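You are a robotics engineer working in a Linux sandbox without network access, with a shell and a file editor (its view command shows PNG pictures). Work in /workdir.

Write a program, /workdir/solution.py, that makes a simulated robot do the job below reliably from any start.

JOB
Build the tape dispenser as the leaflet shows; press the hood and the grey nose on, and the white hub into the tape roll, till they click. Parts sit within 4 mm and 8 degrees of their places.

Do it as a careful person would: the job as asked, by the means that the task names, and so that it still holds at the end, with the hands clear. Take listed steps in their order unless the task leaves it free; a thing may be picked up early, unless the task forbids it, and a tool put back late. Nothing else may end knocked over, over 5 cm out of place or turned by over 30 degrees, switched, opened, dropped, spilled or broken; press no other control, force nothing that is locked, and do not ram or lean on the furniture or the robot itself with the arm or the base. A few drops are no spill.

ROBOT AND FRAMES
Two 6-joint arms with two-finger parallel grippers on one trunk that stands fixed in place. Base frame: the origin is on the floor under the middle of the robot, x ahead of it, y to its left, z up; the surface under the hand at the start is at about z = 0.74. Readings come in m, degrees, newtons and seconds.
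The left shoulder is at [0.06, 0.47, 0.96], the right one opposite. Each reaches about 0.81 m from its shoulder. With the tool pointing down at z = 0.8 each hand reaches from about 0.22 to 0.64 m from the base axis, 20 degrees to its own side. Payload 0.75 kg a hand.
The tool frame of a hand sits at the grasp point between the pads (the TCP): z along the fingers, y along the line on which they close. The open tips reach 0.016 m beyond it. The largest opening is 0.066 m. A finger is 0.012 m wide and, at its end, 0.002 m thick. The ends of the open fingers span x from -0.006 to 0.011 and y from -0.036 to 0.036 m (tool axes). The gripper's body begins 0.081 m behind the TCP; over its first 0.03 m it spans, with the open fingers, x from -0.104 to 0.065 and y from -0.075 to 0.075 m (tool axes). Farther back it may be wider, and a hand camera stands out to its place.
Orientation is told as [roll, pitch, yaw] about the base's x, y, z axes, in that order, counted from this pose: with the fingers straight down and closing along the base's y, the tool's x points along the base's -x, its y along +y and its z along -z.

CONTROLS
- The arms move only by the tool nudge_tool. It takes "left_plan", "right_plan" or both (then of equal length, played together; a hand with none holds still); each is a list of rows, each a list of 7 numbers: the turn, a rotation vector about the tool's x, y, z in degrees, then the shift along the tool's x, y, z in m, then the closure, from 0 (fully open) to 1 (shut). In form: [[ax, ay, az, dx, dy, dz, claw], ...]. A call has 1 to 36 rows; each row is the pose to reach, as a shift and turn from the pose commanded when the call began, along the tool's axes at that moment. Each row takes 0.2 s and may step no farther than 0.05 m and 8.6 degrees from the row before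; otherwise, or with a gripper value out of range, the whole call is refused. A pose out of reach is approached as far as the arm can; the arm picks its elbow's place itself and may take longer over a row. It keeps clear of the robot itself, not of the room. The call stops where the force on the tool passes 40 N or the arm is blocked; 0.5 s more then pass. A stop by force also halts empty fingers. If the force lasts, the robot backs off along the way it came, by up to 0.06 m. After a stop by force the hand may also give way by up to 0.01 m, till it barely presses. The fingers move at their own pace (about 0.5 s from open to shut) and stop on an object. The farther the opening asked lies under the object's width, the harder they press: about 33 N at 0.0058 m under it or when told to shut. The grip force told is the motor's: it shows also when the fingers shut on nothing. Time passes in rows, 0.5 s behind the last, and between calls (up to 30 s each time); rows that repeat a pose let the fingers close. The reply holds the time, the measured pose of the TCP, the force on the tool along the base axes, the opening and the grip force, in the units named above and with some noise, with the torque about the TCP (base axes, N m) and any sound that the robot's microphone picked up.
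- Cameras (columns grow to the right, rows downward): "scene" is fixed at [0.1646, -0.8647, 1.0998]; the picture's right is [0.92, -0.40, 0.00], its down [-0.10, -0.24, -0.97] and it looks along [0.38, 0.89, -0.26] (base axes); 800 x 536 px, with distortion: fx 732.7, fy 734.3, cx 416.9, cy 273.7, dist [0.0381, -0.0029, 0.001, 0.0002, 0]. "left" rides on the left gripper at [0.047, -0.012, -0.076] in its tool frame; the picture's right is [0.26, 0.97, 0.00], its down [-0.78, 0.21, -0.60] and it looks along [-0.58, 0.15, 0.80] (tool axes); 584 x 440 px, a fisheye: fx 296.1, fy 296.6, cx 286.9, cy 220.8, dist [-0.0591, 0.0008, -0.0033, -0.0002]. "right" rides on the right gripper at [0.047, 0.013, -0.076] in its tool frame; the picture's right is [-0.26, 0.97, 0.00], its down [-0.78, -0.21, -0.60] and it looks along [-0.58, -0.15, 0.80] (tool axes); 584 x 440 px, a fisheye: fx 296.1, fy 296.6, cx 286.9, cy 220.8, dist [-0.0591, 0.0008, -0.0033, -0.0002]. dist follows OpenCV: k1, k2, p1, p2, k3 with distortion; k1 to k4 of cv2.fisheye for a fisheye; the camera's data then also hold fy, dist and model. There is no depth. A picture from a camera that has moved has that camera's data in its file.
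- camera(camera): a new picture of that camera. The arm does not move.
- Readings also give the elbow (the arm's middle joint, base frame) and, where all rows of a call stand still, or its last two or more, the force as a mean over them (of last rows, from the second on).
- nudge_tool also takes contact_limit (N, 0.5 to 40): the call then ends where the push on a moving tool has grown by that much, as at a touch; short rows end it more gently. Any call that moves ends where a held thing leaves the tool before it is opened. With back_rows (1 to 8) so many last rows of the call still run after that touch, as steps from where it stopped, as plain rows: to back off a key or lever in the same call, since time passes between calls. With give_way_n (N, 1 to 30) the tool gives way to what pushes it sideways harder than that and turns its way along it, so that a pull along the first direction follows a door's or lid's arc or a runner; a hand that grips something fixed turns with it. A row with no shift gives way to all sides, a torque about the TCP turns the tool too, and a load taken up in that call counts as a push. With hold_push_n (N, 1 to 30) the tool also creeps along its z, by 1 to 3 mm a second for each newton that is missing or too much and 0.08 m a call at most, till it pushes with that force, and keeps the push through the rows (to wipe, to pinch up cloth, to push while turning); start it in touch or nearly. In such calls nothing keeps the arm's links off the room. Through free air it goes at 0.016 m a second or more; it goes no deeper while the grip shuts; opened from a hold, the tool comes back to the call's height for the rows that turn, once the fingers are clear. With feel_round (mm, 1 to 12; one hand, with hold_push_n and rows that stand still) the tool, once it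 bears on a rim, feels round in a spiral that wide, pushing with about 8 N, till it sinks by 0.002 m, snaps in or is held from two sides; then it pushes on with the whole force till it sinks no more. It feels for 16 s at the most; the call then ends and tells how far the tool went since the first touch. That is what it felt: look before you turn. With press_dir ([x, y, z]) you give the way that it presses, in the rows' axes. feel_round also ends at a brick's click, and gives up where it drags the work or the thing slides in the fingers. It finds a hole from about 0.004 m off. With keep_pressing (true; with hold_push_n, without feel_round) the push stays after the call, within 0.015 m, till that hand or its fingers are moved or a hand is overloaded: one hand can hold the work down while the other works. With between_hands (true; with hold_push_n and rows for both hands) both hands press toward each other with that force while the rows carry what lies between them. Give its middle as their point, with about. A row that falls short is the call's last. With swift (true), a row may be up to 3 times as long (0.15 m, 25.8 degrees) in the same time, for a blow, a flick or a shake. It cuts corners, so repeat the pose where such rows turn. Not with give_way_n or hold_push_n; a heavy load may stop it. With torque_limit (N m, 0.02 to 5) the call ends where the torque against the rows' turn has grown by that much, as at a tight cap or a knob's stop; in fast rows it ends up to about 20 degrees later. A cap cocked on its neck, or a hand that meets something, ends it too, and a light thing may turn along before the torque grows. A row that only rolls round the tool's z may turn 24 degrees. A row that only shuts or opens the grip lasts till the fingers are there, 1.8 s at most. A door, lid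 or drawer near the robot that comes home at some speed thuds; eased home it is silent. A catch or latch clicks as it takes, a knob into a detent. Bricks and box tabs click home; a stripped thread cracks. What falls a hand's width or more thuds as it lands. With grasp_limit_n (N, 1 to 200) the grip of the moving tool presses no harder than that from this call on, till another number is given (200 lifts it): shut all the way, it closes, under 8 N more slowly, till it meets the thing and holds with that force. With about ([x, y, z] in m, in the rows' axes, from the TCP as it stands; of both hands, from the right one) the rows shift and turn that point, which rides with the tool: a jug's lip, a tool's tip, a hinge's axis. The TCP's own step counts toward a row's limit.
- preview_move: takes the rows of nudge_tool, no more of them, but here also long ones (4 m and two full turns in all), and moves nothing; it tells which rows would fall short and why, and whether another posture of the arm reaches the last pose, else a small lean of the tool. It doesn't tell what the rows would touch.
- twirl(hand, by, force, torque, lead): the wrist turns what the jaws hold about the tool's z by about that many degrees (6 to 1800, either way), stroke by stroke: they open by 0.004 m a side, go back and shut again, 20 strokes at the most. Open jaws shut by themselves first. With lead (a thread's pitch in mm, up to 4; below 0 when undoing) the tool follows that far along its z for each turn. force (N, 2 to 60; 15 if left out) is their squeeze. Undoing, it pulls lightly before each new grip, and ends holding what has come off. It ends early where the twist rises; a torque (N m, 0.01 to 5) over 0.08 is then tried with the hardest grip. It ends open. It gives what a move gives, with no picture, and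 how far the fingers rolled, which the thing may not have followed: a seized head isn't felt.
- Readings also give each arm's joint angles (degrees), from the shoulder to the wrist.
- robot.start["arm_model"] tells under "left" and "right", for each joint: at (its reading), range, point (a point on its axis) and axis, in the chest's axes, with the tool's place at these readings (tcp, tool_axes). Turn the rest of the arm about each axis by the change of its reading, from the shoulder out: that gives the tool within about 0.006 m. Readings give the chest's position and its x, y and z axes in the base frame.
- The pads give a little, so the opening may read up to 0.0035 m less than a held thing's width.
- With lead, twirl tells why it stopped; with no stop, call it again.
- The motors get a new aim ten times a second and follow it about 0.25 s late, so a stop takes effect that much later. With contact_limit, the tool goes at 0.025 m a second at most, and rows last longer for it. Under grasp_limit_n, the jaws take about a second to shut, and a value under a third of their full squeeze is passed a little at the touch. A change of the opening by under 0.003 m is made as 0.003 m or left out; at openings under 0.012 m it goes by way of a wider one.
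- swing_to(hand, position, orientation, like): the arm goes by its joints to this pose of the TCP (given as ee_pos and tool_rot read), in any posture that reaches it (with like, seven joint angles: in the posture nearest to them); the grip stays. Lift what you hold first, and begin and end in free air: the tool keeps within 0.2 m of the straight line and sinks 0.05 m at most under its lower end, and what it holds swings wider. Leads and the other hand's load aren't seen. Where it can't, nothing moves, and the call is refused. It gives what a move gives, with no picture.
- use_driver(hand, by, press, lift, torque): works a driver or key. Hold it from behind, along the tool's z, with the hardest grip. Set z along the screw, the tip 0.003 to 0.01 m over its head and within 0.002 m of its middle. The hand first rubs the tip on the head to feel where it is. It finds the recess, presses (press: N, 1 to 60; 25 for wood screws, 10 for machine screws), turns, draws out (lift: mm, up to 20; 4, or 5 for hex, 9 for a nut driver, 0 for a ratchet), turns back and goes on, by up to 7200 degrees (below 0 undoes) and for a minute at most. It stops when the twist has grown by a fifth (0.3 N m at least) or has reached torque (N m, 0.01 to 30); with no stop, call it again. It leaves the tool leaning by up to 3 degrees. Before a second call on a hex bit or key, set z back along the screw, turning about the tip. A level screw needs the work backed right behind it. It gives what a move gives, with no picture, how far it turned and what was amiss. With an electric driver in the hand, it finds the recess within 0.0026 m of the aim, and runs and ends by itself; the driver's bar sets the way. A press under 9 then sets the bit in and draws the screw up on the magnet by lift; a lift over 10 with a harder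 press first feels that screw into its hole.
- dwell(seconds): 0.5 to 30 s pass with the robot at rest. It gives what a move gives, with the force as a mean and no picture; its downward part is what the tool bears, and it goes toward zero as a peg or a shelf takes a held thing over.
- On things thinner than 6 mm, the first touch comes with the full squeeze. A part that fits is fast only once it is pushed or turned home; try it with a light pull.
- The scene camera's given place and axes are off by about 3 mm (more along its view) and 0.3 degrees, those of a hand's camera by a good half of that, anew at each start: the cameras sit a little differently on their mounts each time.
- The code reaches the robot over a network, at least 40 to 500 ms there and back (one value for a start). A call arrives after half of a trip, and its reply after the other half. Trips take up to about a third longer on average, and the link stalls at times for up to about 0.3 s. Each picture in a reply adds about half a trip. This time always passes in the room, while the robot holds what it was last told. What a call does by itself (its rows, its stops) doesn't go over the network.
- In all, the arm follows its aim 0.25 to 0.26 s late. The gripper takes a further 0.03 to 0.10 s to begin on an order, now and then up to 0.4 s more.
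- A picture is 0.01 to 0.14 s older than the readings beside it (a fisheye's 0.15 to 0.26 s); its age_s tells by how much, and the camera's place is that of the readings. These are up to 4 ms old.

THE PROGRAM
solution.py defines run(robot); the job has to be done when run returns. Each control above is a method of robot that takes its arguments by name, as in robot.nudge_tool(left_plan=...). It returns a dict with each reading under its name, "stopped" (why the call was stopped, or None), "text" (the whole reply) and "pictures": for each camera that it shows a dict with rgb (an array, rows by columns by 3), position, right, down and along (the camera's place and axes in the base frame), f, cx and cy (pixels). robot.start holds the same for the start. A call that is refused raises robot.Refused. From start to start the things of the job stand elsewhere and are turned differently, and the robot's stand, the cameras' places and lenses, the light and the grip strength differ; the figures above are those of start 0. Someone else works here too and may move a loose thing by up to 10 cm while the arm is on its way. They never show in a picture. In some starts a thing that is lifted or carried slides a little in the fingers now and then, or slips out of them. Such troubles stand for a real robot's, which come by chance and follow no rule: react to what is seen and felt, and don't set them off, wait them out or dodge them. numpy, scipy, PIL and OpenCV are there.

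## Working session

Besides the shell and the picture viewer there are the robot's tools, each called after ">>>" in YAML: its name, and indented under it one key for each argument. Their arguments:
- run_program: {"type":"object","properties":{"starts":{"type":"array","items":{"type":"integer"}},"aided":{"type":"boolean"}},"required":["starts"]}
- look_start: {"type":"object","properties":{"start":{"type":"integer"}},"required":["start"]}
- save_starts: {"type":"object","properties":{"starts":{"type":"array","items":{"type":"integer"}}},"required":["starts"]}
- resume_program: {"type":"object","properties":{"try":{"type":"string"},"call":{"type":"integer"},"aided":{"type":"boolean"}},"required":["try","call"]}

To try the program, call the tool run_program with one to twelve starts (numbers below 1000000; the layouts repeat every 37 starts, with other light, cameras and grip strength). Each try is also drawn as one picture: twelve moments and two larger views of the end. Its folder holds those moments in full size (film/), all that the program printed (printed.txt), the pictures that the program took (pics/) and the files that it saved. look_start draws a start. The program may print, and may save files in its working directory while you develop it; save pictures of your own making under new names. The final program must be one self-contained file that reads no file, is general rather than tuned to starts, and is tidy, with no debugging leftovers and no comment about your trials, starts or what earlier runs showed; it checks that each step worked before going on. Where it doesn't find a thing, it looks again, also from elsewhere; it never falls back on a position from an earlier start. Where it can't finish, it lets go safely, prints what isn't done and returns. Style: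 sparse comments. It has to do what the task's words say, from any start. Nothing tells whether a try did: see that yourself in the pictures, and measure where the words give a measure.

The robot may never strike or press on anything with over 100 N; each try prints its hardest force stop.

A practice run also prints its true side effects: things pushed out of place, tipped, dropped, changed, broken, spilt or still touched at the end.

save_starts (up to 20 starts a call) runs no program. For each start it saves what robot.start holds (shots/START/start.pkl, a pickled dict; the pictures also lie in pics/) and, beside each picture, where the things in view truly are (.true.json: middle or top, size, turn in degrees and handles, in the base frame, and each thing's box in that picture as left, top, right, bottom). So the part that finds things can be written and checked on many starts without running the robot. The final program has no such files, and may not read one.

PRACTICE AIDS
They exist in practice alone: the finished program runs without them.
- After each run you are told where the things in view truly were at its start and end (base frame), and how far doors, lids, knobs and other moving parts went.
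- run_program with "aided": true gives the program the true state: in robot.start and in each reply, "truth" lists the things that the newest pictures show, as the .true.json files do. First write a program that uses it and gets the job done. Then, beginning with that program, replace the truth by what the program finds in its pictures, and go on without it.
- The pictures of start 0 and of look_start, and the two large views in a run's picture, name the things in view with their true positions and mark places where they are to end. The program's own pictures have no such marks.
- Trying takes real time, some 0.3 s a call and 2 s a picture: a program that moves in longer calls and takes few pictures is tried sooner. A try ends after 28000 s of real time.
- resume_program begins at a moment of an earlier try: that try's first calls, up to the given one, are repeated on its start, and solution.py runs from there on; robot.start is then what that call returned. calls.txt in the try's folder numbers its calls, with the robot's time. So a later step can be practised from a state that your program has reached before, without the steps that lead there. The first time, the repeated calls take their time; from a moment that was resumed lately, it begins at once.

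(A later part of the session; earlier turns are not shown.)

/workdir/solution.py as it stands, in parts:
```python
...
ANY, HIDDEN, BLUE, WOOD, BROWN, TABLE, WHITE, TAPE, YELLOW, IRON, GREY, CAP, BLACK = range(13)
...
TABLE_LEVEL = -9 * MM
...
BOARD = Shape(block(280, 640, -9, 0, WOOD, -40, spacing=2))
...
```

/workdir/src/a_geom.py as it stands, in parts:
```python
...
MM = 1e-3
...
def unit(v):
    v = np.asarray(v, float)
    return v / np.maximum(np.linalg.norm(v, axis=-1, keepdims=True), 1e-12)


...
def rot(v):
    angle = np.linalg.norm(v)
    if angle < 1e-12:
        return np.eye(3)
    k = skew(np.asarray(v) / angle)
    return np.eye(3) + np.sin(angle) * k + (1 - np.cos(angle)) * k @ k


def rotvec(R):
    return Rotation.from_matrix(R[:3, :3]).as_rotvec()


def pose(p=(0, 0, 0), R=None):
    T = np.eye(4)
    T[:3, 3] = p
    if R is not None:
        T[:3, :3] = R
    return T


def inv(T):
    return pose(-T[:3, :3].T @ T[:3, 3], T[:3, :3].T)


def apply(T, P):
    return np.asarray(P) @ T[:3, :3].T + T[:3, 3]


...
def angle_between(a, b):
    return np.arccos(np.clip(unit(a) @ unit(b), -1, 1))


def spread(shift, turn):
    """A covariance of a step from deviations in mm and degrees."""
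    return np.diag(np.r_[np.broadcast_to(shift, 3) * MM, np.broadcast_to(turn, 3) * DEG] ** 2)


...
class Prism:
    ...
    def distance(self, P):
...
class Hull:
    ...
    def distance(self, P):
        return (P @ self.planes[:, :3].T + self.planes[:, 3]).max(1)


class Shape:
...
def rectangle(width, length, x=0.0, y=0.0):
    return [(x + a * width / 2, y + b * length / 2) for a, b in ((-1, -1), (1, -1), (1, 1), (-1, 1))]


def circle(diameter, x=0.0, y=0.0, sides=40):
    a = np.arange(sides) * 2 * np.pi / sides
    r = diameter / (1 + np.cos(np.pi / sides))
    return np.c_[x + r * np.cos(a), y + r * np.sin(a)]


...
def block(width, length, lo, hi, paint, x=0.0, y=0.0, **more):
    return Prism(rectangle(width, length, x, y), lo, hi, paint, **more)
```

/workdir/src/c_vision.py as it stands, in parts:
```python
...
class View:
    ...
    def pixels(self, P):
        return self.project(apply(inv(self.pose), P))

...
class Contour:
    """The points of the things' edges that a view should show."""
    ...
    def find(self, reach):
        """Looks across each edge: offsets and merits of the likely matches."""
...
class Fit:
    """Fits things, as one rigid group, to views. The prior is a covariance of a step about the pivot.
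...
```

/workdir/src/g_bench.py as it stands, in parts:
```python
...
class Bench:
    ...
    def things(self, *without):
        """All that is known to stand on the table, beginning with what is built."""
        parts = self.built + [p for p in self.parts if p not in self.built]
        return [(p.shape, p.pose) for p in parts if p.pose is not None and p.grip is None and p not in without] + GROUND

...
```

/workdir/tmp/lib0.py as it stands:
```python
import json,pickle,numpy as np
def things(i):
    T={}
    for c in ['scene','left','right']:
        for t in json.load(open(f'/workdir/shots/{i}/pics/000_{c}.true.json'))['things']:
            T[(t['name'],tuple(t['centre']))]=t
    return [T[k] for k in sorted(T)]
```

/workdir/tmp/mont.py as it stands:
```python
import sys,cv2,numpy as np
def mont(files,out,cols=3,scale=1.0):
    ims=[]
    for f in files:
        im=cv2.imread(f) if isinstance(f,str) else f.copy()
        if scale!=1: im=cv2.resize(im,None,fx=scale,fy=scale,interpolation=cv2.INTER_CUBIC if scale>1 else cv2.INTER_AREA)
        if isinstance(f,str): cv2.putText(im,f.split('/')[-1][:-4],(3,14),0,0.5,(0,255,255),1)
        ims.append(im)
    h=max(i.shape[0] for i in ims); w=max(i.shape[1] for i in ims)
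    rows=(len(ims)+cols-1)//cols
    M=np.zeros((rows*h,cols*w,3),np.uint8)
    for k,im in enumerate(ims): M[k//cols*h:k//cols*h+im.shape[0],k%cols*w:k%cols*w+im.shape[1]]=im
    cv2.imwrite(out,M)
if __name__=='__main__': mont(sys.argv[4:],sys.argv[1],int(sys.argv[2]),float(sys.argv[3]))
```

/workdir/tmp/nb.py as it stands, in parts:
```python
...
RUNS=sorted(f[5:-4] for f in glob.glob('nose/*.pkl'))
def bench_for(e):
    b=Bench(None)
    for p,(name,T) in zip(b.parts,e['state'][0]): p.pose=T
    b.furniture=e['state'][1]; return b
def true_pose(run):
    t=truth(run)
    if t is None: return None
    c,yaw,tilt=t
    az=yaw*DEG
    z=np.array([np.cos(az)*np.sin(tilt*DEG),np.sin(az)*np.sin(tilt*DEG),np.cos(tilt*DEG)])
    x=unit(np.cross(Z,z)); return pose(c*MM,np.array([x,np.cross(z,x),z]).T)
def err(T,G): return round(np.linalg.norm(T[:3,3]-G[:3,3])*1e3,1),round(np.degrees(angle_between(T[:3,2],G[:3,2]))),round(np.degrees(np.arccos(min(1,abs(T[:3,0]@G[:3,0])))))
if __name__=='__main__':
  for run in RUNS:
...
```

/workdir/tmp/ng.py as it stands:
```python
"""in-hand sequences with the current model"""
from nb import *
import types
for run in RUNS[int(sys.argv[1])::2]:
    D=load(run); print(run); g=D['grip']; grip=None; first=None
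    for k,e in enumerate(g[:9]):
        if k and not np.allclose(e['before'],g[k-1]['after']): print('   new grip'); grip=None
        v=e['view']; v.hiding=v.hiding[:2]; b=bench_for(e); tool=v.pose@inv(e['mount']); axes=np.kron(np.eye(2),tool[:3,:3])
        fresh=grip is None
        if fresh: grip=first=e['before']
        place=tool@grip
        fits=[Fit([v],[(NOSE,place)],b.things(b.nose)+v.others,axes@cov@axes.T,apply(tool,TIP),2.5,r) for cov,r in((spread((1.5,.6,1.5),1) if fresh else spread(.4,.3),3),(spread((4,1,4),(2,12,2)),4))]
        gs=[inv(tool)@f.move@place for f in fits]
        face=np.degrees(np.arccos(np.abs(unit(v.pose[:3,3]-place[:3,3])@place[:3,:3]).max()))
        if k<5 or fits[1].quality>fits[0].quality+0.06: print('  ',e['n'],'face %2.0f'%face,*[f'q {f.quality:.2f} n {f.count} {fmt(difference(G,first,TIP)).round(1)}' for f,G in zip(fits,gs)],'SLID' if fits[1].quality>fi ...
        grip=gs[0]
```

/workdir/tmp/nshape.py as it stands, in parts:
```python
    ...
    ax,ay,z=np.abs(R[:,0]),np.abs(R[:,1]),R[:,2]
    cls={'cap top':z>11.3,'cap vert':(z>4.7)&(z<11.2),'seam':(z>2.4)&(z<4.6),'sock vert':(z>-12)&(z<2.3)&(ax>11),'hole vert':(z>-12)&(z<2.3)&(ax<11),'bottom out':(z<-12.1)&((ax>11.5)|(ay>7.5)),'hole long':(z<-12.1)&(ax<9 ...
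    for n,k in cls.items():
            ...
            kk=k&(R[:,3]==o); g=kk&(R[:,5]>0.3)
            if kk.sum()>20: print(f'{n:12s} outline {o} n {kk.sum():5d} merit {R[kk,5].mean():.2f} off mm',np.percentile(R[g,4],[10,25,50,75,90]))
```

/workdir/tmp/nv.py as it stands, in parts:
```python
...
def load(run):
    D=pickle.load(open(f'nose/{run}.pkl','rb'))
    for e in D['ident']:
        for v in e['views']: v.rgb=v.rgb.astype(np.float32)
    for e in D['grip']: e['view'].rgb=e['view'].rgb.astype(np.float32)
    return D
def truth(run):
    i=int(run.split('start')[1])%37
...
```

```bash
cd /workdir/tmp; python - <<'E'
s=open('nv.py').read()
s=s.replace("    return D\n","""    for v in [v for e in D['ident'] for v in e['views']]+[e['view'] for e in D['grip']]:
        for sh,T in v.hiding+v.others:
            for so in sh.solids:
                if so.paint==12: so.paint=11
    return D
""",1)
open('nv.py','w').write(s)
E
(python ng.py 0 > a1.txt 2>&1 & python ng.py 1 > a2.txt 2>&1; wait); cat a1.txt a2.txt | sed 's/  */ /g; s/\[ /[/g' | awk '/start/{print;n=0;next} /new grip/{print;n=0;next} {n++; if(n<=3||/SLID/)print}'
```

```text
015_start0
 180 face 25 q 0.78 n 95 [0.5 -0.2 -2.7 0. -1.2 0. ] q 0.80 n 124 [0.6 -0. -3.1 -0.7 -1.9 0.3] 
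 182 face 26 q 0.86 n 74 [0.8 -0.2 -2.9 0. -1.3 0.1] q 0.91 n 75 [0.8 -0.1 -3.3 -0.2 -2.5 0.6] 
 187 face 26 q 0.74 n 110 [0.8 -0. -3.2 0. -1.6 0.3] q 0.84 n 110 [0.7 -0.1 -2.9 -0.4 -3.2 0.7] SLID
015_start13
 136 face 17 q 0.62 n 110 [0.2 0.2 0.1 -0.1 -0. 0.1] q 0.62 n 109 [0.2 0.2 0. -0.1 -0.2 0.1] 
 138 face 17 q 0.65 n 110 [0.1 0.2 0.1 -0.1 -0. 0.1] q 0.66 n 110 [0. 0.2 0.2 0.1 0.4 0. ] 
 144 face 17 q 0.64 n 110 [0.1 0. 0.1 -0.1 0. 0.1] q 0.72 n 112 [-0.1 0.1 0.6 0.1 3.1 0.4] SLID
 new grip
 165 face 35 q 0.64 n 135 [-0.3 -0.2 -2.1 -0.5 -0.8 -0.1] q 0.76 n 109 [-0.9 -0.4 -1. -1.5 -2.3 -0.8] SLID
 167 face 35 q 0.76 n 122 [-0.2 -0.1 -2.2 -0.5 -0.8 -0.1] q 0.77 n 117 [-0.1 -0. -2.3 -1.2 -1.2 -0.1] 
 172 face 35 q 0.73 n 138 [0. -0. -2.6 -0.5 -1. -0. ] q 0.79 n 138 [0.1 -0. -2.7 -0.2 -2.1 0.6] SLID
015_start23
 234 face 25 q 0.75 n 110 [1. -0. -1.5 0. -1.3 -0.6] q 0.77 n 111 [0.9 -0. -1.4 0.1 -2. -0.7] 
 236 face 26 q 0.82 n 110 [1. -0. -1.5 0. -1.4 -0.6] q 0.84 n 108 [0.9 0. -1.2 0.1 -2. -0.7] 
 241 face 26 q 0.66 n 110 [1.1 0. -1.5 0.1 -1.5 -0.6] q 0.62 n 99 [3.7 -0. -0.6 0.6 17.3 -0.7] 
015_start28
 191 face 18 q 0.68 n 91 [0.2 0.1 0.4 -0.1 0.1 0.2] q 0.67 n 101 [0.5 0. 0.2 -0.6 3.3 -0.4] 
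 193 face 18 q 0.65 n 120 [0.4 0.1 0.1 -0. 0.2 0.1] q 0.72 n 126 [0.4 -0.1 0.3 -0. 4.8 -0.5] SLID
 195 face 18 q 0.66 n 125 [0.6 -0.1 -0.3 -0. 0.2 -0. ] q 0.70 n 123 [0.9 -0.1 -0.9 0.2 -0.5 -0.3] 
 new grip
 211 face 34 q 0.72 n 116 [0.8 0. -2.2 0.3 -0.8 0.4] q 0.73 n 114 [0.9 -0. -2.2 0.5 -1.1 0.5] 
 213 face 34 q 0.69 n 117 [1.1 0. -2.6 0.3 -1.1 0.5] q 0.74 n 141 [0.8 -0. -1.8 -0.5 -4.1 0.1] 
 219 face 35 q 0.67 n 116 [1.2 0.1 -2.9 0.3 -1.5 0.5] q 0.81 n 117 [1. 0.1 -2.2 -0.2 -4.4 0.5] SLID
 221 face 35 q 0.75 n 116 [1.3 0.1 -3. 0.2 -1.6 0.6] q 0.82 n 132 [0.9 0. -2.1 -0. -4.4 0.5] SLID
 223 face 35 q 0.75 n 117 [1.3 0.1 -3. 0.2 -1.8 0.6] q 0.83 n 118 [1. 0. -2.1 -0.1 -4.4 0.5] SLID
018_start113
 148 face 33 q 0.70 n 116 [0.5 0.1 -2.7 -0.2 -1. 0.5] q 0.72 n 114 [0.5 0.1 -2.7 -0.1 -1.9 0.6] 
 150 face 34 q 0.79 n 79 [0.5 0. -2.7 -0.1 -1. 0.5] q 0.81 n 78 [0.5 -0. -2.8 0.3 -1.3 0.5] 
 155 face 34 q 0.80 n 114 [0.6 0.1 -2.8 -0.1 -1.1 0.5] q 0.81 n 116 [0.4 0. -2.4 0.2 -2.6 0.6] 
 157 face 34 q 0.70 n 115 [0.5 0.1 -3. -0.1 -1.3 0.6] q 0.77 n 121 [0.3 0. -2.3 0.1 -3.3 0.6] SLID
018_start116
 140 face 7 q 0.52 n 68 [-0.4 -0.4 -0.1 -0.4 0. 0.1] q 0.63 n 67 [-5.4 0. 9.4 -0.6 2.9 -0.4] SLID
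 142 face 7 q 0.54 n 68 [-0.3 -0.5 -0.1 -0.4 0. 0.1] q 0.51 n 96 [-0.2 -0.2 3.6 -0.9 8.5 -0.4] 
 146 face 7 q 0.46 n 68 [-0.3 -0.7 -0.2 -0.5 0. 0.1] q 0.75 n 58 [-5.8 -0.5 8. -0.7 -1. 0.5] SLID
 148 face 8 q 0.36 n 68 [-0.5 -0.9 -0.2 -0.5 0. 0.1] q 0.71 n 66 [-4.2 -0.3 6.9 -1. 3.5 0.8] SLID
 150 face 8 q 0.41 n 66 [-0.3 -1.3 -0.1 -0.6 0. 0.1] q 0.74 n 59 [-5.6 -0.7 7.8 -0.2 -0.8 0.4] SLID
 156 face 8 q 0.37 n 61 [0.2 -1.3 0.2 -0.6 -0.1 0.1] q 0.74 n 87 [-3.3 -1.3 -0.9 -1.2 -4.3 0.3] SLID
 158 face 8 q 0.37 n 60 [0.2 -1.4 0.2 -0.6 -0.1 0.1] q 0.73 n 88 [-0.6 -1.3 0.3 -0.7 9.5 -0. ] SLID
 160 face 8 q 0.36 n 59 [0.2 -1.5 0.2 -0.6 -0.1 0.1] q 0.72 n 59 [-1.3 -1.4 -1.7 -1. 2.2 0.1] SLID
 162 face 8 q 0.37 n 59 [0.2 -1.4 0.3 -0.6 -0.1 0.2] q 0.72 n 90 [0.5 -1.5 -2.3 -0.6 8.6 0.1] SLID
018_start119
 132 face 8 q 0.66 n 82 [0.6 0. -2.2 0.2 0.3 -0. ] q 0.69 n 82 [1. 0.1 -1.9 0.2 4.4 0. ] 
 134 face 8 q 0.81 n 82 [0.6 0.1 -2.1 0.2 0.3 -0. ] q 0.83 n 82 [1. 0.1 -1.6 0.1 5.2 0.2] 
 138 face 8 q 0.67 n 63 [1.8 0. -1.6 0.2 0.2 0. ] q 0.74 n 63 [1.8 0. -1.2 -0.4 1. 0.1] SLID
018_start122
 192 face 26 q 0.63 n 139 [-0.5 0. 0.3 0.1 -0.4 0.2] q 0.65 n 136 [-0.8 0.1 0.5 -0.3 -1.1 0.1] 
 194 face 26 q 0.69 n 163 [-0.5 0. 0.2 0.1 -0.4 0.1] q 0.70 n 161 [-0.5 -0.1 0.1 0.7 -0.5 0.1] 
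 196 face 26 q 0.66 n 163 [-0.4 -0.1 0. 0.2 -0.1 0.1] q 0.70 n 162 [-0.3 -0.1 0. 0.6 1.1 0.1] 
 new grip
 209 face 25 q 0.66 n 108 [0.3 -0.1 -2. -0.6 -1.1 0.4] q 0.69 n 134 [0.2 -0. -1.8 -1.4 -1.8 0.1] 
 211 face 26 q 0.79 n 109 [0.5 -0.1 -2. -0.6 -1.1 0.4] q 0.81 n 136 [0.6 0. -2.3 -1.3 -0.9 0.4] 
 216 face 26 q 0.71 n 108 [0.8 0.6 -1.3 -0.6 -1.1 0.3] q 0.81 n 112 [-0.2 0.3 0.9 -0.7 -4. -0.2] SLID
 218 face 26 q 0.73 n 107 [0.8 0.6 -1. -0.6 -1.2 0.2] q 0.80 n 110 [-0.2 0.2 1.1 -0.4 -3.8 -0.2] SLID
018_start131
 158 face 25 q 0.70 n 136 [-0.2 -0.1 -2.7 -0.2 -0.4 -0.4] q 0.70 n 129 [-0.2 -0.1 -2.9 -0.5 -0.5 -0.6] 
 160 face 24 q 0.66 n 137 [0.1 -0.1 -2.9 -0.2 -0.6 -0.4] q 0.80 n 114 [0.3 -0.2 -2.7 0.5 -3.4 -0.1] SLID
 164 face 25 q 0.70 n 134 [-0.2 -0. -2.9 -0.3 -0.5 -0.3] q 0.82 n 136 [0.7 0.2 -3.6 -0.5 -2.9 -0.6] SLID
 166 face 24 q 0.71 n 138 [-0.3 -0. -2.9 -0.3 -0.4 -0.3] q 0.81 n 137 [0.6 0.1 -3.4 -0.6 -3.3 -0.5] SLID
 168 face 24 q 0.69 n 136 [-0.3 -0. -2.9 -0.3 -0.3 -0.3] q 0.79 n 137 [0.7 0.1 -3.6 -0. -2.9 -0.3] SLID
 170 face 24 q 0.73 n 135 [-0.3 -0. -2.9 -0.4 -0.2 -0.3] q 0.83 n 135 [0.7 0.2 -3.5 -0.6 -3.1 -0.6] SLID
018_start140
 196 face 15 q 0.75 n 75 [-1.8 -0.4 -0.1 -0.2 0.2 -0. ] q 0.85 n 72 [-0.6 -0.7 1.8 -0.8 10.8 0.3] SLID
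 198 face 14 q 0.60 n 100 [-1.9 -0.4 -0.1 -0.2 0.2 -0.1] q 0.84 n 90 [-1.7 -1.2 3.5 -0.8 9.1 -0. ] SLID
 203 face 14 q 0.65 n 99 [-2. -0.1 -0. -0.2 0.2 -0.1] q 0.65 n 99 [-2.1 -0.3 0.3 0.4 0.5 0.7] 
 209 face 14 q 0.65 n 100 [-2.1 -0.2 0.2 -0.2 0.3 0. ] q 0.73 n 70 [-4.8 -1.3 5.9 -1. -2.3 -0.2] SLID
 new grip
 255 face 13 q 0.59 n 149 [-0.9 -0.7 0.4 -0.1 0.7 0.2] q 0.81 n 169 [-0.1 -0. -1.5 -0.9 -1. -0.1] SLID
015_start1
 256 face 9 q 0.64 n 94 [-1.2 0. -1.7 0.5 0.2 -0.5] q 0.66 n 95 [-0.8 0.1 -2. 1.2 1.6 -0.3] 
 258 face 10 q 0.82 n 95 [-1.2 0. -1.6 0.5 0.3 -0.5] q 0.85 n 95 [-0.7 0.1 -1.6 0.9 3.3 -0.1] 
 262 face 10 q 0.79 n 96 [-1.2 -0.1 -1.7 0.5 0.3 -0.5] q 0.83 n 94 [-0.9 0. -2. 0.7 1.3 -0.2] 
015_start16
 212 face 16 q 0.77 n 150 [-0.7 0. 0. 0. -0.4 0.1] q 0.81 n 167 [-0.8 0. 0.3 0.6 -0.7 0.5] 
 214 face 16 q 0.76 n 151 [-0.7 -0. 0. 0. -0.4 -0. ] q 0.81 n 167 [-0.8 -0. 0.2 1.1 -0.7 0.3] 
 219 face 16 q 0.73 n 150 [-0.8 0.2 0.2 0.1 -0.4 0.1] q 0.79 n 154 [-1.3 0.4 1.3 -0.2 3.3 -0.1] 
 new grip
 237 face 25 q 0.71 n 109 [-0.2 0. -0.6 0.1 -1.1 0.5] q 0.78 n 112 [0.4 0.1 -1. -0.3 -3.9 0.5] SLID
 239 face 26 q 0.71 n 109 [0.6 -0.1 -0. 0.1 -0.8 0.5] q 0.85 n 113 [0.4 0.2 -1.1 -0.5 -4.3 -0.1] SLID
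 243 face 26 q 0.71 n 109 [0.7 -0.3 0.1 0.1 -0.8 0.5] q 0.82 n 111 [0.2 -0.1 -0.5 -0.7 -5.4 0.5] SLID
 245 face 26 q 0.62 n 109 [0.7 -0.3 0.1 0.2 -0.6 0.6] q 0.75 n 112 [0.3 0. -0.6 -0.7 -5.1 0.4] SLID
 247 face 26 q 0.65 n 108 [0.7 -0.3 0.1 0.2 -0.5 0.6] q 0.80 n 113 [0.2 -0.1 -0.4 -0.6 -5.2 0.4] SLID
 249 face 26 q 0.72 n 108 [0.7 -0.2 0.1 0.3 -0.5 0.7] q 0.78 n 112 [0.3 -0.1 -0.6 -0.3 -5. 0.6] SLID
015_start26
 252 face 19 q 0.73 n 89 [-0.3 0.3 -0.3 0.2 -0.1 0.1] q 0.73 n 89 [-0.9 0.5 0.5 0.6 -1. -0.1] 
 254 face 19 q 0.74 n 111 [0.1 0.1 -0.7 0.2 -0.1 0.1] q 0.81 n 111 [0.4 0. -1.2 0.2 0.5 -0. ] SLID
 258 face 19 q 0.68 n 109 [0.3 -0.1 -1.1 0.2 -0. 0.1] q 0.73 n 111 [0.5 -0.1 -1.4 -0.1 0.5 -0.3] 
 new grip
 271 face 25 q 0.63 n 127 [-0.1 0.1 -1.5 -0.3 -1.7 0.1] q 0.67 n 117 [-0.9 -0.3 0.4 -1.1 -4.4 -0.7] 
 273 face 26 q 0.75 n 130 [-0. -0. -1.3 -0.4 -1.6 0.1] q 0.80 n 123 [-0.6 -0.3 -0.2 -1.7 -2.7 -0.2] 
 278 face 26 q 0.69 n 131 [0.1 0. -1.5 -0.5 -1.9 0.2] q 0.80 n 125 [-0.4 -0.1 -0.4 -1.8 -4.1 0.2] SLID
 280 face 26 q 0.71 n 128 [0.2 0.2 -1.6 -0.5 -2.1 0.2] q 0.80 n 127 [-0.1 0.1 -1. -1.8 -3.4 -0.2] SLID
 282 face 26 q 0.72 n 128 [0.3 0.3 -1.8 -0.6 -2.2 0.2] q 0.79 n 125 [-0. 0.2 -1.2 -1.8 -3.3 -0.3] SLID
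 284 face 26 q 0.74 n 126 [0.3 0.3 -1.8 -0.7 -2.3 0.2] q 0.80 n 126 [-0.1 0.1 -1.1 -1.7 -3.4 -0.2] SLID
015_start6
 151 face 17 q 0.67 n 152 [-0.4 0.1 -2.1 -0.3 0.4 -0.1] q 0.71 n 169 [-0.2 0.2 -2.4 -0.5 0.9 -0. ] 
 153 face 18 q 0.66 n 153 [-0.4 0. -1.9 -0.4 0.5 -0.1] q 0.71 n 169 [-0.7 -0.1 -1. -1.4 0.9 -0.2] 
 157 face 18 q 0.79 n 152 [-0.3 -0. -2.1 -0.4 0.4 -0. ] q 0.79 n 161 [-0.2 -0. -2.4 -0.3 -0. -0. ] 
018_start114
 152 face 27 q 0.70 n 146 [-1.2 0.3 -0.6 0.4 -0.1 -0. ] q 0.71 n 158 [-1.3 0.4 -0.5 0.4 -0.3 -0.3] 
 154 face 28 q 0.71 n 176 [-1.2 0.3 -0.7 0.5 0. -0.1] q 0.72 n 180 [-1.1 0.3 -0.7 0.6 0.3 -0.4] 
 158 face 28 q 0.73 n 172 [-1.1 0.3 -0.9 0.5 0.2 -0.2] q 0.75 n 165 [-1. 0.3 -1.1 0.6 0.8 -0.6] 
 new grip
 170 face 27 q 0.70 n 148 [0.3 0.2 -1.4 0.1 -1.5 0.5] q 0.73 n 155 [-0.3 0.3 -1.1 0.5 -3.7 0.6] 
 172 face 25 q 0.74 n 169 [0. 0.2 -1.4 0.1 -1.9 0.5] q 0.79 n 170 [-0.1 0.3 -1.4 0.2 -3.4 0.5] 
 new grip
018_start118
 160 face 44 q 0.70 n 142 [2.2 0.1 -1.1 0.1 0.1 0.1] q 0.73 n 119 [2.6 -0. -2.2 -1. 2.8 -0.5] 
 162 face 45 q 0.79 n 142 [2.3 0.1 -1.4 0.1 0.1 0.1] q 0.83 n 139 [2.7 -0.1 -2.2 -0.4 2. -0.4] 
 166 face 45 q 0.82 n 138 [2.4 -0. -1.4 0.1 0.1 0.1] q 0.81 n 139 [2.4 -0. -1.5 0.1 -0.3 0.2] 
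 new grip
 183 face 24 q 0.66 n 124 [0.6 -0.2 -0.1 -0.6 0.2 0. ] q 0.79 n 131 [0.4 0. -1.4 -0.9 -4.4 -0.1] SLID
 185 face 24 q 0.64 n 121 [0.8 -0.4 -0.3 -0.7 0.1 0.1] q 0.74 n 131 [1.4 0.3 -2.6 -0.6 -5. -0.6] SLID
 189 face 25 q 0.71 n 121 [0.9 -0.4 -0.4 -0.7 0.1 0.2] q 0.81 n 129 [0.6 0.1 -1.5 -1. -4.6 0.1] SLID
 191 face 25 q 0.71 n 121 [0.9 -0.5 -0.3 -0.6 0.1 0.2] q 0.80 n 127 [0.8 0.2 -1.9 -1.4 -4.1 -0.3] SLID
 193 face 25 q 0.66 n 121 [0.9 -0.5 -0.2 -0.5 0.2 0.2] q 0.79 n 128 [0.8 0.1 -1.8 -0.9 -4.2 0.1] SLID
018_start120
 153 face 16 q 0.69 n 109 [-0.3 -0.1 -1.6 0.4 0.3 -0.3] q 0.75 n 91 [-0.1 -0.1 -1.2 -0.2 5.2 -0.4] 
 155 face 15 q 0.66 n 109 [-0.3 -0.1 -1.5 0.4 0.4 -0.3] q 0.81 n 82 [-0.1 -0. -1.7 0.5 3.7 -0.2] SLID
 159 face 15 q 0.74 n 91 [-0.4 -0.2 -1.5 0.4 0.4 -0.2] q 0.74 n 89 [-0.3 -0.2 -1.5 0.3 1. 0.1] 
018_start129
 137 face 9 q 0.76 n 82 [-1.2 0. -0.2 -0.1 0.2 -0. ] q 0.77 n 90 [-1.2 0. -0.2 -0.2 0.5 -0.1] 
 139 face 9 q 0.65 n 82 [-1.4 0.1 -0.2 -0.1 0.2 -0. ] q 0.74 n 82 [-1.3 0.1 -2.3 -0.5 -12.1 0.1] SLID
 143 face 9 q 0.43 n 82 [-1.4 0.2 -0.1 -0. 0.2 -0. ] q 0.70 n 125 [1.2 0. -3.6 0.6 2.1 0.6] SLID
 145 face 9 q 0.49 n 82 [-0.5 0.1 0.7 -0. 0.2 -0. ] q 0.71 n 82 [0.4 -0.2 -2.9 -0.4 -1.4 -0.5] SLID
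 147 face 9 q 0.57 n 82 [-0.6 -0.1 1.1 -0.1 0.3 0. ] q 0.78 n 82 [0.3 -0.3 -2.7 -0.6 -0.9 -0.2] SLID
 153 face 9 q 0.56 n 82 [-1.2 -0.3 0.9 -0.2 0.3 0.2] q 0.77 n 82 [0.3 -0.3 -3.5 -0.8 0.8 1.1] SLID
 155 face 9 q 0.56 n 82 [-1.3 -0.3 1. -0.2 0.4 0.4] q 0.78 n 93 [0.7 -0.1 -4. -0.4 2.8 1.1] SLID
 157 face 9 q 0.62 n 82 [-1.4 -0.3 1.1 -0.3 0.4 0.4] q 0.75 n 82 [0.1 -0.3 -3.5 -0.6 0.5 0.6] SLID
 159 face 9 q 0.62 n 82 [-1.6 -0.2 1. -0.3 0.4 0.5] q 0.76 n 82 [0. -0.2 -3.5 -0.5 0.9 0.5] SLID
018_start135
 186 face 34 q 0.78 n 140 [2.1 0.1 -1.2 0.2 -0.1 0.3] q 0.76 n 114 [2.3 0.1 -1.6 0.5 0.4 0.5] 
 188 face 35 q 0.79 n 138 [2.2 -0. -1.4 0.2 -0.2 0.2] q 0.82 n 139 [2.3 0.1 -1.7 -0.1 -0. -0.1] 
 193 face 35 q 0.81 n 116 [3.8 0.3 -0.1 0.2 -0.1 0.2] q 0.84 n 140 [3.4 0.1 1. -0.3 -1.3 0.1] 
018_start147
 180 face 26 q 0.65 n 108 [0.3 -0.5 -2. 0.7 -0.1 -0.6] q 0.65 n 112 [0.3 -0.6 -2.1 1.3 0.5 -0.7] 
 182 face 26 q 0.68 n 106 [0.3 -0.6 -2.1 0.8 -0.1 -0.7] q 0.70 n 105 [0.3 -0.6 -1.9 1.2 2.9 -1.2] 
 184 face 26 q 0.67 n 111 [0.3 -0.5 -2. 0.8 -0.1 -0.8] q 0.68 n 110 [0.2 -0.5 -1.9 1. 1.4 -0.9] 
 new grip
 200 face 35 q 0.71 n 116 [0.7 -0. -2.8 0.2 -1. 0.2] q 0.73 n 118 [0.9 0. -2.9 0.3 -2.8 0.1] 
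 202 face 36 q 0.78 n 117 [0.9 0. -3.1 0.2 -1.2 0.2] q 0.82 n 117 [0.8 -0. -2.6 0.3 -3.5 0.1] 
 206 face 36 q 0.77 n 117 [1.1 0.1 -3.3 0.2 -1.4 0.2] q 0.85 n 118 [0.9 0. -2.8 0.3 -3.7 0.2] SLID
 208 face 36 q 0.75 n 117 [1.1 0.1 -3.5 0.2 -1.6 0.3] q 0.86 n 118 [0.8 0.1 -2.7 -0.2 -4.4 0.3] SLID
 210 face 36 q 0.78 n 116 [1.2 0.1 -3.6 0.1 -1.7 0.3] q 0.85 n 120 [0.8 0.1 -2.8 -0.1 -4.5 0.3] SLID
```

```bash
cd /workdir/tmp; cat > nshape3.py <<'E'
from nb import *
def make(p):
    return Shape(block(p['sw'],p['sd'],-p['h']/2,3.5,GREY,holes=[rectangle(p['hw'],p['hd'])],bevel=(p['b0'],0,p['b2'])),
                 block(p['cw'],p['cd'],3.5,p['h']/2,GREY,bevel=(0,p['c1'],p['c2'])))
P0=dict(sw=25,sd=17,cw=25,cd=17,h=25,hw=18.6,hd=10.8,b0=1,b2=1.2,c1=2.1,c2=2.1)
data=[]
out={(r,k):(ok,F,H) for r,k,ok,F,H in pickle.load(open('nf.pkl','rb'))}
def flat(T):
    R=T[:3,:3]; k=np.abs(R[2]).argmax(); up=R[:,k]*np.sign(R[2,k]); R=rot(unit(np.cross(up,Z))*angle_between(up,Z))@R
    floor=0 if BOARD.distance(np.r_[T[:2,3],-0.004][None])[0]<0 else TABLE_LEVEL
    return pose(np.r_[T[:2,3],floor+(12.5,8.5,12.5)[k]*MM],R),k
for run in RUNS:
    if '116' in run: continue
    D=load(run); G=true_pose(run)
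    e=[e for e in D['ident'] if e['likely']][0]; b=bench_for(e); ok,F,H=out[run,'near']; T,k=flat(H[np.where(ok,F[:,1],-9).argmax()])
    for v in e['views'][:1 if '118' in run else 2]: data.append((v,T,b.things(b.nose)+b.furniture,'near'))
    if '140' in run: continue
    g=D['grip']
    for n,e in enumerate(g):
        if n==0 or not np.allclose(e['before'],g[n-1]['after']):
            v=e['view']; v.hiding=v.hiding[:2]; b=bench_for(e); T0=v.pose@inv(e['mount'])@e['before']; T,k=flat(T0)
            if abs(T[2,3]-T0[2,3])<0.002: data.append((v,T,b.things(b.nose)+v.others,'hand'+'xyz'[k]))
print([sum(d[3]==k for d in data) for k in('near','handy','handz')])
def rows(p,cov=spread((1.2,1.2,0.25),(0.3,0.3,2))):
    S=make(p); R=[]; M=[]
    for n,(v,T,th,kind) in enumerate(data):
        f=Fit([v],[(S,T)],th,cov,T[:3,3],2.5,2); T2=f.move@T
        c=Contour(v,[(S,T2)],th,1.5); off,mer=c.find(6); k=(mer*np.exp(-0.5*off**2/3.5**2)).argmax(1); i=np.arange(len(k)); L=apply(inv(T2),c.points)*1e3
        outward=np.sign(((v.pixels(c.points)-v.pixels(T2[:3,3]))*c.across).sum(1)); mm=np.linalg.norm(T2[:3,3]-v.pose[:3,3])/v.focal[0]*1e3
        R.append(np.c_[L,c.outline,off[i,k]*outward*mm,mer[i,k],(mer*np.exp(-0.5*off**2/0.7**2)).max(1),np.full(len(k),n)])
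        M.append(np.r_[(T2-T)[:3,3]@unit(v.pose[:3,3]-T[:3,3])*1e3,(T2-T)[2,3]*1e3,np.degrees(rotvec(T2@inv(T))@unit(np.cross(Z,v.pose[:3,3]-T[:3,3])))])
    return np.vstack(R),np.array(M)
def score(p):
    R,M=rows(p); k=R[:,3]==1
    return R[k,6].mean()*0.7+R[:,6].mean()*0.3-0.01*(M[:,1]**2).mean()/0.25**2/4
def report(p):
    R,M=rows(p,spread((2,2,2),(4,4,4))); kinds=np.array([d[3] for d in data])
    for k in('near','handy','handz'): print(k,'toward camera, up, tilt: mean',M[kinds==k].mean(0),'sd',M[kinds==k].std(0))
    R,M=rows(p)
    ax,ay,z=np.abs(R[:,0]),np.abs(R[:,1]),R[:,2]
    cls={'cap top':z>10.3,'cap vert':(z>3.5)&(z<10.2),'sock vert':(z>-11.4)&(z<3.5)&(ax>11),'bottom out':(z<-11.5)&((ax>11)|(ay>7)),'hole long':(z<-11.5)&(ax<9.0)&(ay<6.5),'hole short':(z<-11.5)&(ax<10.5)&(ay<5.3)&(ax>9.0)}
    for n,k in cls.items():
        for o in(0,1):
            kk=k&(R[:,3]==o); g=kk&(R[:,5]>0.3)
            if kk.sum()>20: print(f'{n:12s} outline {o} n {kk.sum():5d} merit {R[kk,5].mean():.2f} off mm',np.percentile(R[g,4],[10,25,50,75,90]))
if __name__=='__main__':
    p=dict(P0); best=score(p); print(best); report(p)
    for rnd,st in enumerate((0.4,0.2)):
        for keys in (('b0',),('h',),('b2',),('c1',),('c2',),('hw',),('hd',),('sw','cw'),('sd','cd'),('cw',),('cd',)):
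            for sgn in(1,-1):
                moved=False
                while True:
                    q=dict(p); 
                    for k in keys: q[k]+=sgn*st
                    if q['b0']<0: break
                    s=score(q)
                    if s>best+0.0015: p,best,moved=q,s,True
                    else: break
                if moved: break
        print({k:round(v,2) for k,v in p.items()},best)
    report(p)
E
time python nshape3.py
```

```text
[37, 26, 1]
0.6243265195057165
near toward camera, up, tilt: mean [-1.01 -0.83 -0.84] sd [0.52 0.46 1.67]
handy toward camera, up, tilt: mean [-0.29 -0.7  -0.04] sd [1.27 0.91 1.36]
handz toward camera, up, tilt: mean [0.28 0.32 4.97] sd [0. 0. 0.]
cap top      outline 0 n   921 merit 0.83 off mm [-0.8  -0.53  0.02  0.42  0.85]
cap top      outline 1 n  1815 merit 0.86 off mm [-0.42 -0.28 -0.11  0.03  0.2 ]
cap vert     outline 0 n   221 merit 0.89 off mm [-1.   -0.35  0.14  0.59  0.89]
cap vert     outline 1 n   701 merit 0.87 off mm [-0.61 -0.35 -0.15 -0.    0.2 ]
sock vert    outline 0 n   553 merit 0.88 off mm [-0.93 -0.46  0.09  0.45  0.68]
sock vert    outline 1 n  1704 merit 0.88 off mm [-0.68 -0.33 -0.09  0.01  0.13]
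bottom out   outline 0 n   659 merit 0.90 off mm [-0.39 -0.1   0.31  0.77  1.04]
bottom out   outline 1 n  1989 merit 0.90 off mm [-0.39 -0.18 -0.06  0.    0.07]
hole long    outline 0 n   391 merit 0.86 off mm [-0.37  0.34  0.59  0.91  1.3 ]
hole long    outline 1 n   390 merit 0.93 off mm [-0.9  -0.53 -0.23 -0.01  0.17]
hole short   outline 0 n   143 merit 0.84 off mm [-1.37 -0.83  0.45  0.73  1.32]
hole short   outline 1 n   111 merit 0.86 off mm [-0.52 -0.24  0.05  0.32  0.65]
{'sw': 24.6, 'sd': 17, 'cw': 24.6, 'cd': 17, 'h': 25, 'hw': 18.6, 'hd': 11.2, 'b0': 1.8, 'b2': 1.6, 'c1': 2.1, 'c2': 2.1} 0.653525009451485
{'sw': 24.6, 'sd': 17, 'cw': 24.6, 'cd': 17, 'h': 25, 'hw': 18.6, 'hd': 11.2, 'b0': 1.8, 'b2': 1.4, 'c1': 2.1, 'c2': 2.1} 0.6572251139264752
near toward camera, up, tilt: mean [ 0.02  0.08 -0.49] sd [0.52 0.42 1.7 ]
handy toward camera, up, tilt: mean [ 0.88  0.29 -0.07] sd [1.1  0.7  1.39]
handz toward camera, up, tilt: mean [1.17 1.18 5.6 ] sd [0. 0. 0.]
cap top      outline 0 n   958 merit 0.83 off mm [-0.77 -0.52  0.05  0.48  0.9 ]
cap top      outline 1 n  1960 merit 0.85 off mm [-0.24 -0.11  0.    0.12  0.32]
cap vert     outline 0 n   229 merit 0.86 off mm [-1.   -0.61  0.28  0.69  0.94]
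cap vert     outline 1 n   671 merit 0.87 off mm [-0.45 -0.21 -0.06  0.07  0.32]
sock vert    outline 0 n   577 merit 0.85 off mm [-0.6  -0.3   0.32  0.61  0.9 ]
sock vert    outline 1 n  2027 merit 0.88 off mm [-0.45 -0.14  0.03  0.16  0.33]
bottom out   outline 0 n   663 merit 0.91 off mm [-0.42 -0.15  0.44  0.87  1.05]
bottom out   outline 1 n  1292 merit 0.91 off mm [-0.26 -0.12  0.    0.08  0.15]
hole long    outline 0 n   391 merit 0.86 off mm [-0.45  0.45  0.62  0.75  1.04]
hole long    outline 1 n    68 merit 0.93 off mm [-1.55 -0.24 -0.16 -0.04  0.12]
hole short   outline 0 n   148 merit 0.86 off mm [-1.13 -0.62  0.41  1.08  1.59]
real	2m5.308s
user	2m4.417s
sys	0m0.505s
```

```bash
cd /workdir/tmp; cat > fx.py <<'E'
"""fixed crops of hand pictures by picture number: fx.py RUN:p1,p2,.."""
import sys,glob,cv2,numpy as np
from mont import mont
ims=[]
for a in sys.argv[1:]:
    run,ps=a.split(':')
    for p in ps.split(','):
        f=[f for f in glob.glob(f'/workdir/runs/{run}/pics/*.png') if int(f.split('/')[-1].split('_')[0])==int(p)][0]
        im=cv2.imread(f); x0=175 if 'left' in f else 190
        im=cv2.resize(im[120:310,x0:x0+210],None,fx=1.75,fy=1.75,interpolation=cv2.INTER_CUBIC); im=(255*(im/255.)**0.75).astype(np.uint8)
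        for k in range(0,400,50):
            for j in range(0,400,50): cv2.circle(im,(k,j),1,(0,255,0),-1)
        cv2.putText(im,run[-3:]+' '+f.split('/')[-1][:-4],(3,14),0,0.5,(0,255,255)); ims.append(im)
mont(ims,'o.png',4)
E
ls ../runs/018_start129/pics | sed -n '78,92p' | tr '\n' ' '; grep -B3 -A1 "#112/" ../runs/018_start135/trace.txt | cut -c1-120;  grep -B3 -A1 "#99/" ../runs/018_start140/trace.txt | cut -c1-120; grep -B3 -A1 "#159/" ../runs/018_start122/trace.txt | cut -c1-120
```

```text
138_right.png 141_right.json 141_right.png 153_right.json 153_right.png 157_right.json 157_right.png 159_right.json 159_right.png 162_right.json 162_right.png 165_right.json 165_right.png 167_right.json 167_right.png #99/p30   grip 0.81 172  [-0.44 -0.1   0.18  0.63  0.41 -0.16] loc 0.75 gap 0.0235
#101/p31   grip 0.81 167  [-0.01 -0.01 -0.03  0.11  0.    0.12] loc 0.77 gap 0.0235
#101/p31 weight route 5.7 1 [('right', 24, False, 'board', 40), ('right', 40, False, 'seat', 40)]
#112/p32   grip 0.91 136 SLID [-1.27 -0.36  5.52 -0.88  5.04 -0.06] loc 0.72 gap 0.0235
#117/p33   confirm 0.9 118 [-0.03  1.04  0.44  0.19 -0.51 -0.05] loc 0.75
#89/p30   grip 0.79 124  [ 0.46  0.06 -2.   -0.16 -0.14  0.69] loc 0.68 gap 0.0236
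#91/p31   grip 0.93 116  [-0.06 -0.02  0.02  0.02 -0.03 -0.01] loc 0.69 gap 0.0236
#91/p31 weight route 8.1 1 [('right', 24, False, 'board', 50), ('left', 40, False, 'seat', 45)]
#99/p32   grip 0.83 164 SLID [ 5.79 -0.2   4.36  0.18 -3.57 -0.32] loc 0.69 gap 0.0236
#104/p33   confirm 0.84 164 [ 0.23 -0.02  0.39 -0.23 -0.42 -0.14] loc 0.67
#152/p54   grip 0.61 500  [-0.08 -0.13 -0.69  0.11  0.11  0.06] loc 0.72 gap 0.0463
#154/p55   grip 0.62 502  [-0.02 -0.    0.02 -0.07 -0.03  0.04] loc 0.69 gap 0.0463
#154/p55 hood route 1.5 1 [('right', 48, False, 'seat', 30)]
#159/p56   grip 0.63 497 SLID [-0.71  0.08  4.15 -0.05 -0.18 -0.01] loc 0.66 gap 0.0463
#161/p57   grip 0.64 492  [-0.05 -0.07  0.09  0.2  -0.08  0.04] loc 0.63 gap 0.0463
```

```bash
cd /workdir/tmp; cat > fx.py <<'E'
from nb import *
ims=[]
for a in sys.argv[1:]:
    run,ps=a.split(':'); D=load(run)
    for e in D['grip']:
        if str(e['n']) not in ps.split(','): continue
        v=e['view']; x0=205 if v.side=='left' else 205
        im=cv2.resize(v.rgb[...,::-1].astype(np.uint8)[140:300,x0:x0+160],None,fx=2.3,fy=2.3,interpolation=cv2.INTER_CUBIC); im=(255*(im/255.)**0.85).astype(np.uint8)
        for k in range(0,400,40):
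            for j in range(0,400,40): cv2.circle(im,(k,j),1,(0,255,0),-1)
        cv2.putText(im,run[-3:]+' '+str(e['n']),(3,14),0,0.5,(0,0,255)); ims.append(im)
mont(ims,'o.png',4)
E
python fx.py 018_start129:137,139,143,229 018_start122:209,211,216,218 018_start135:186,188,193 018_start119:134,138
```

```text
(no output)
```

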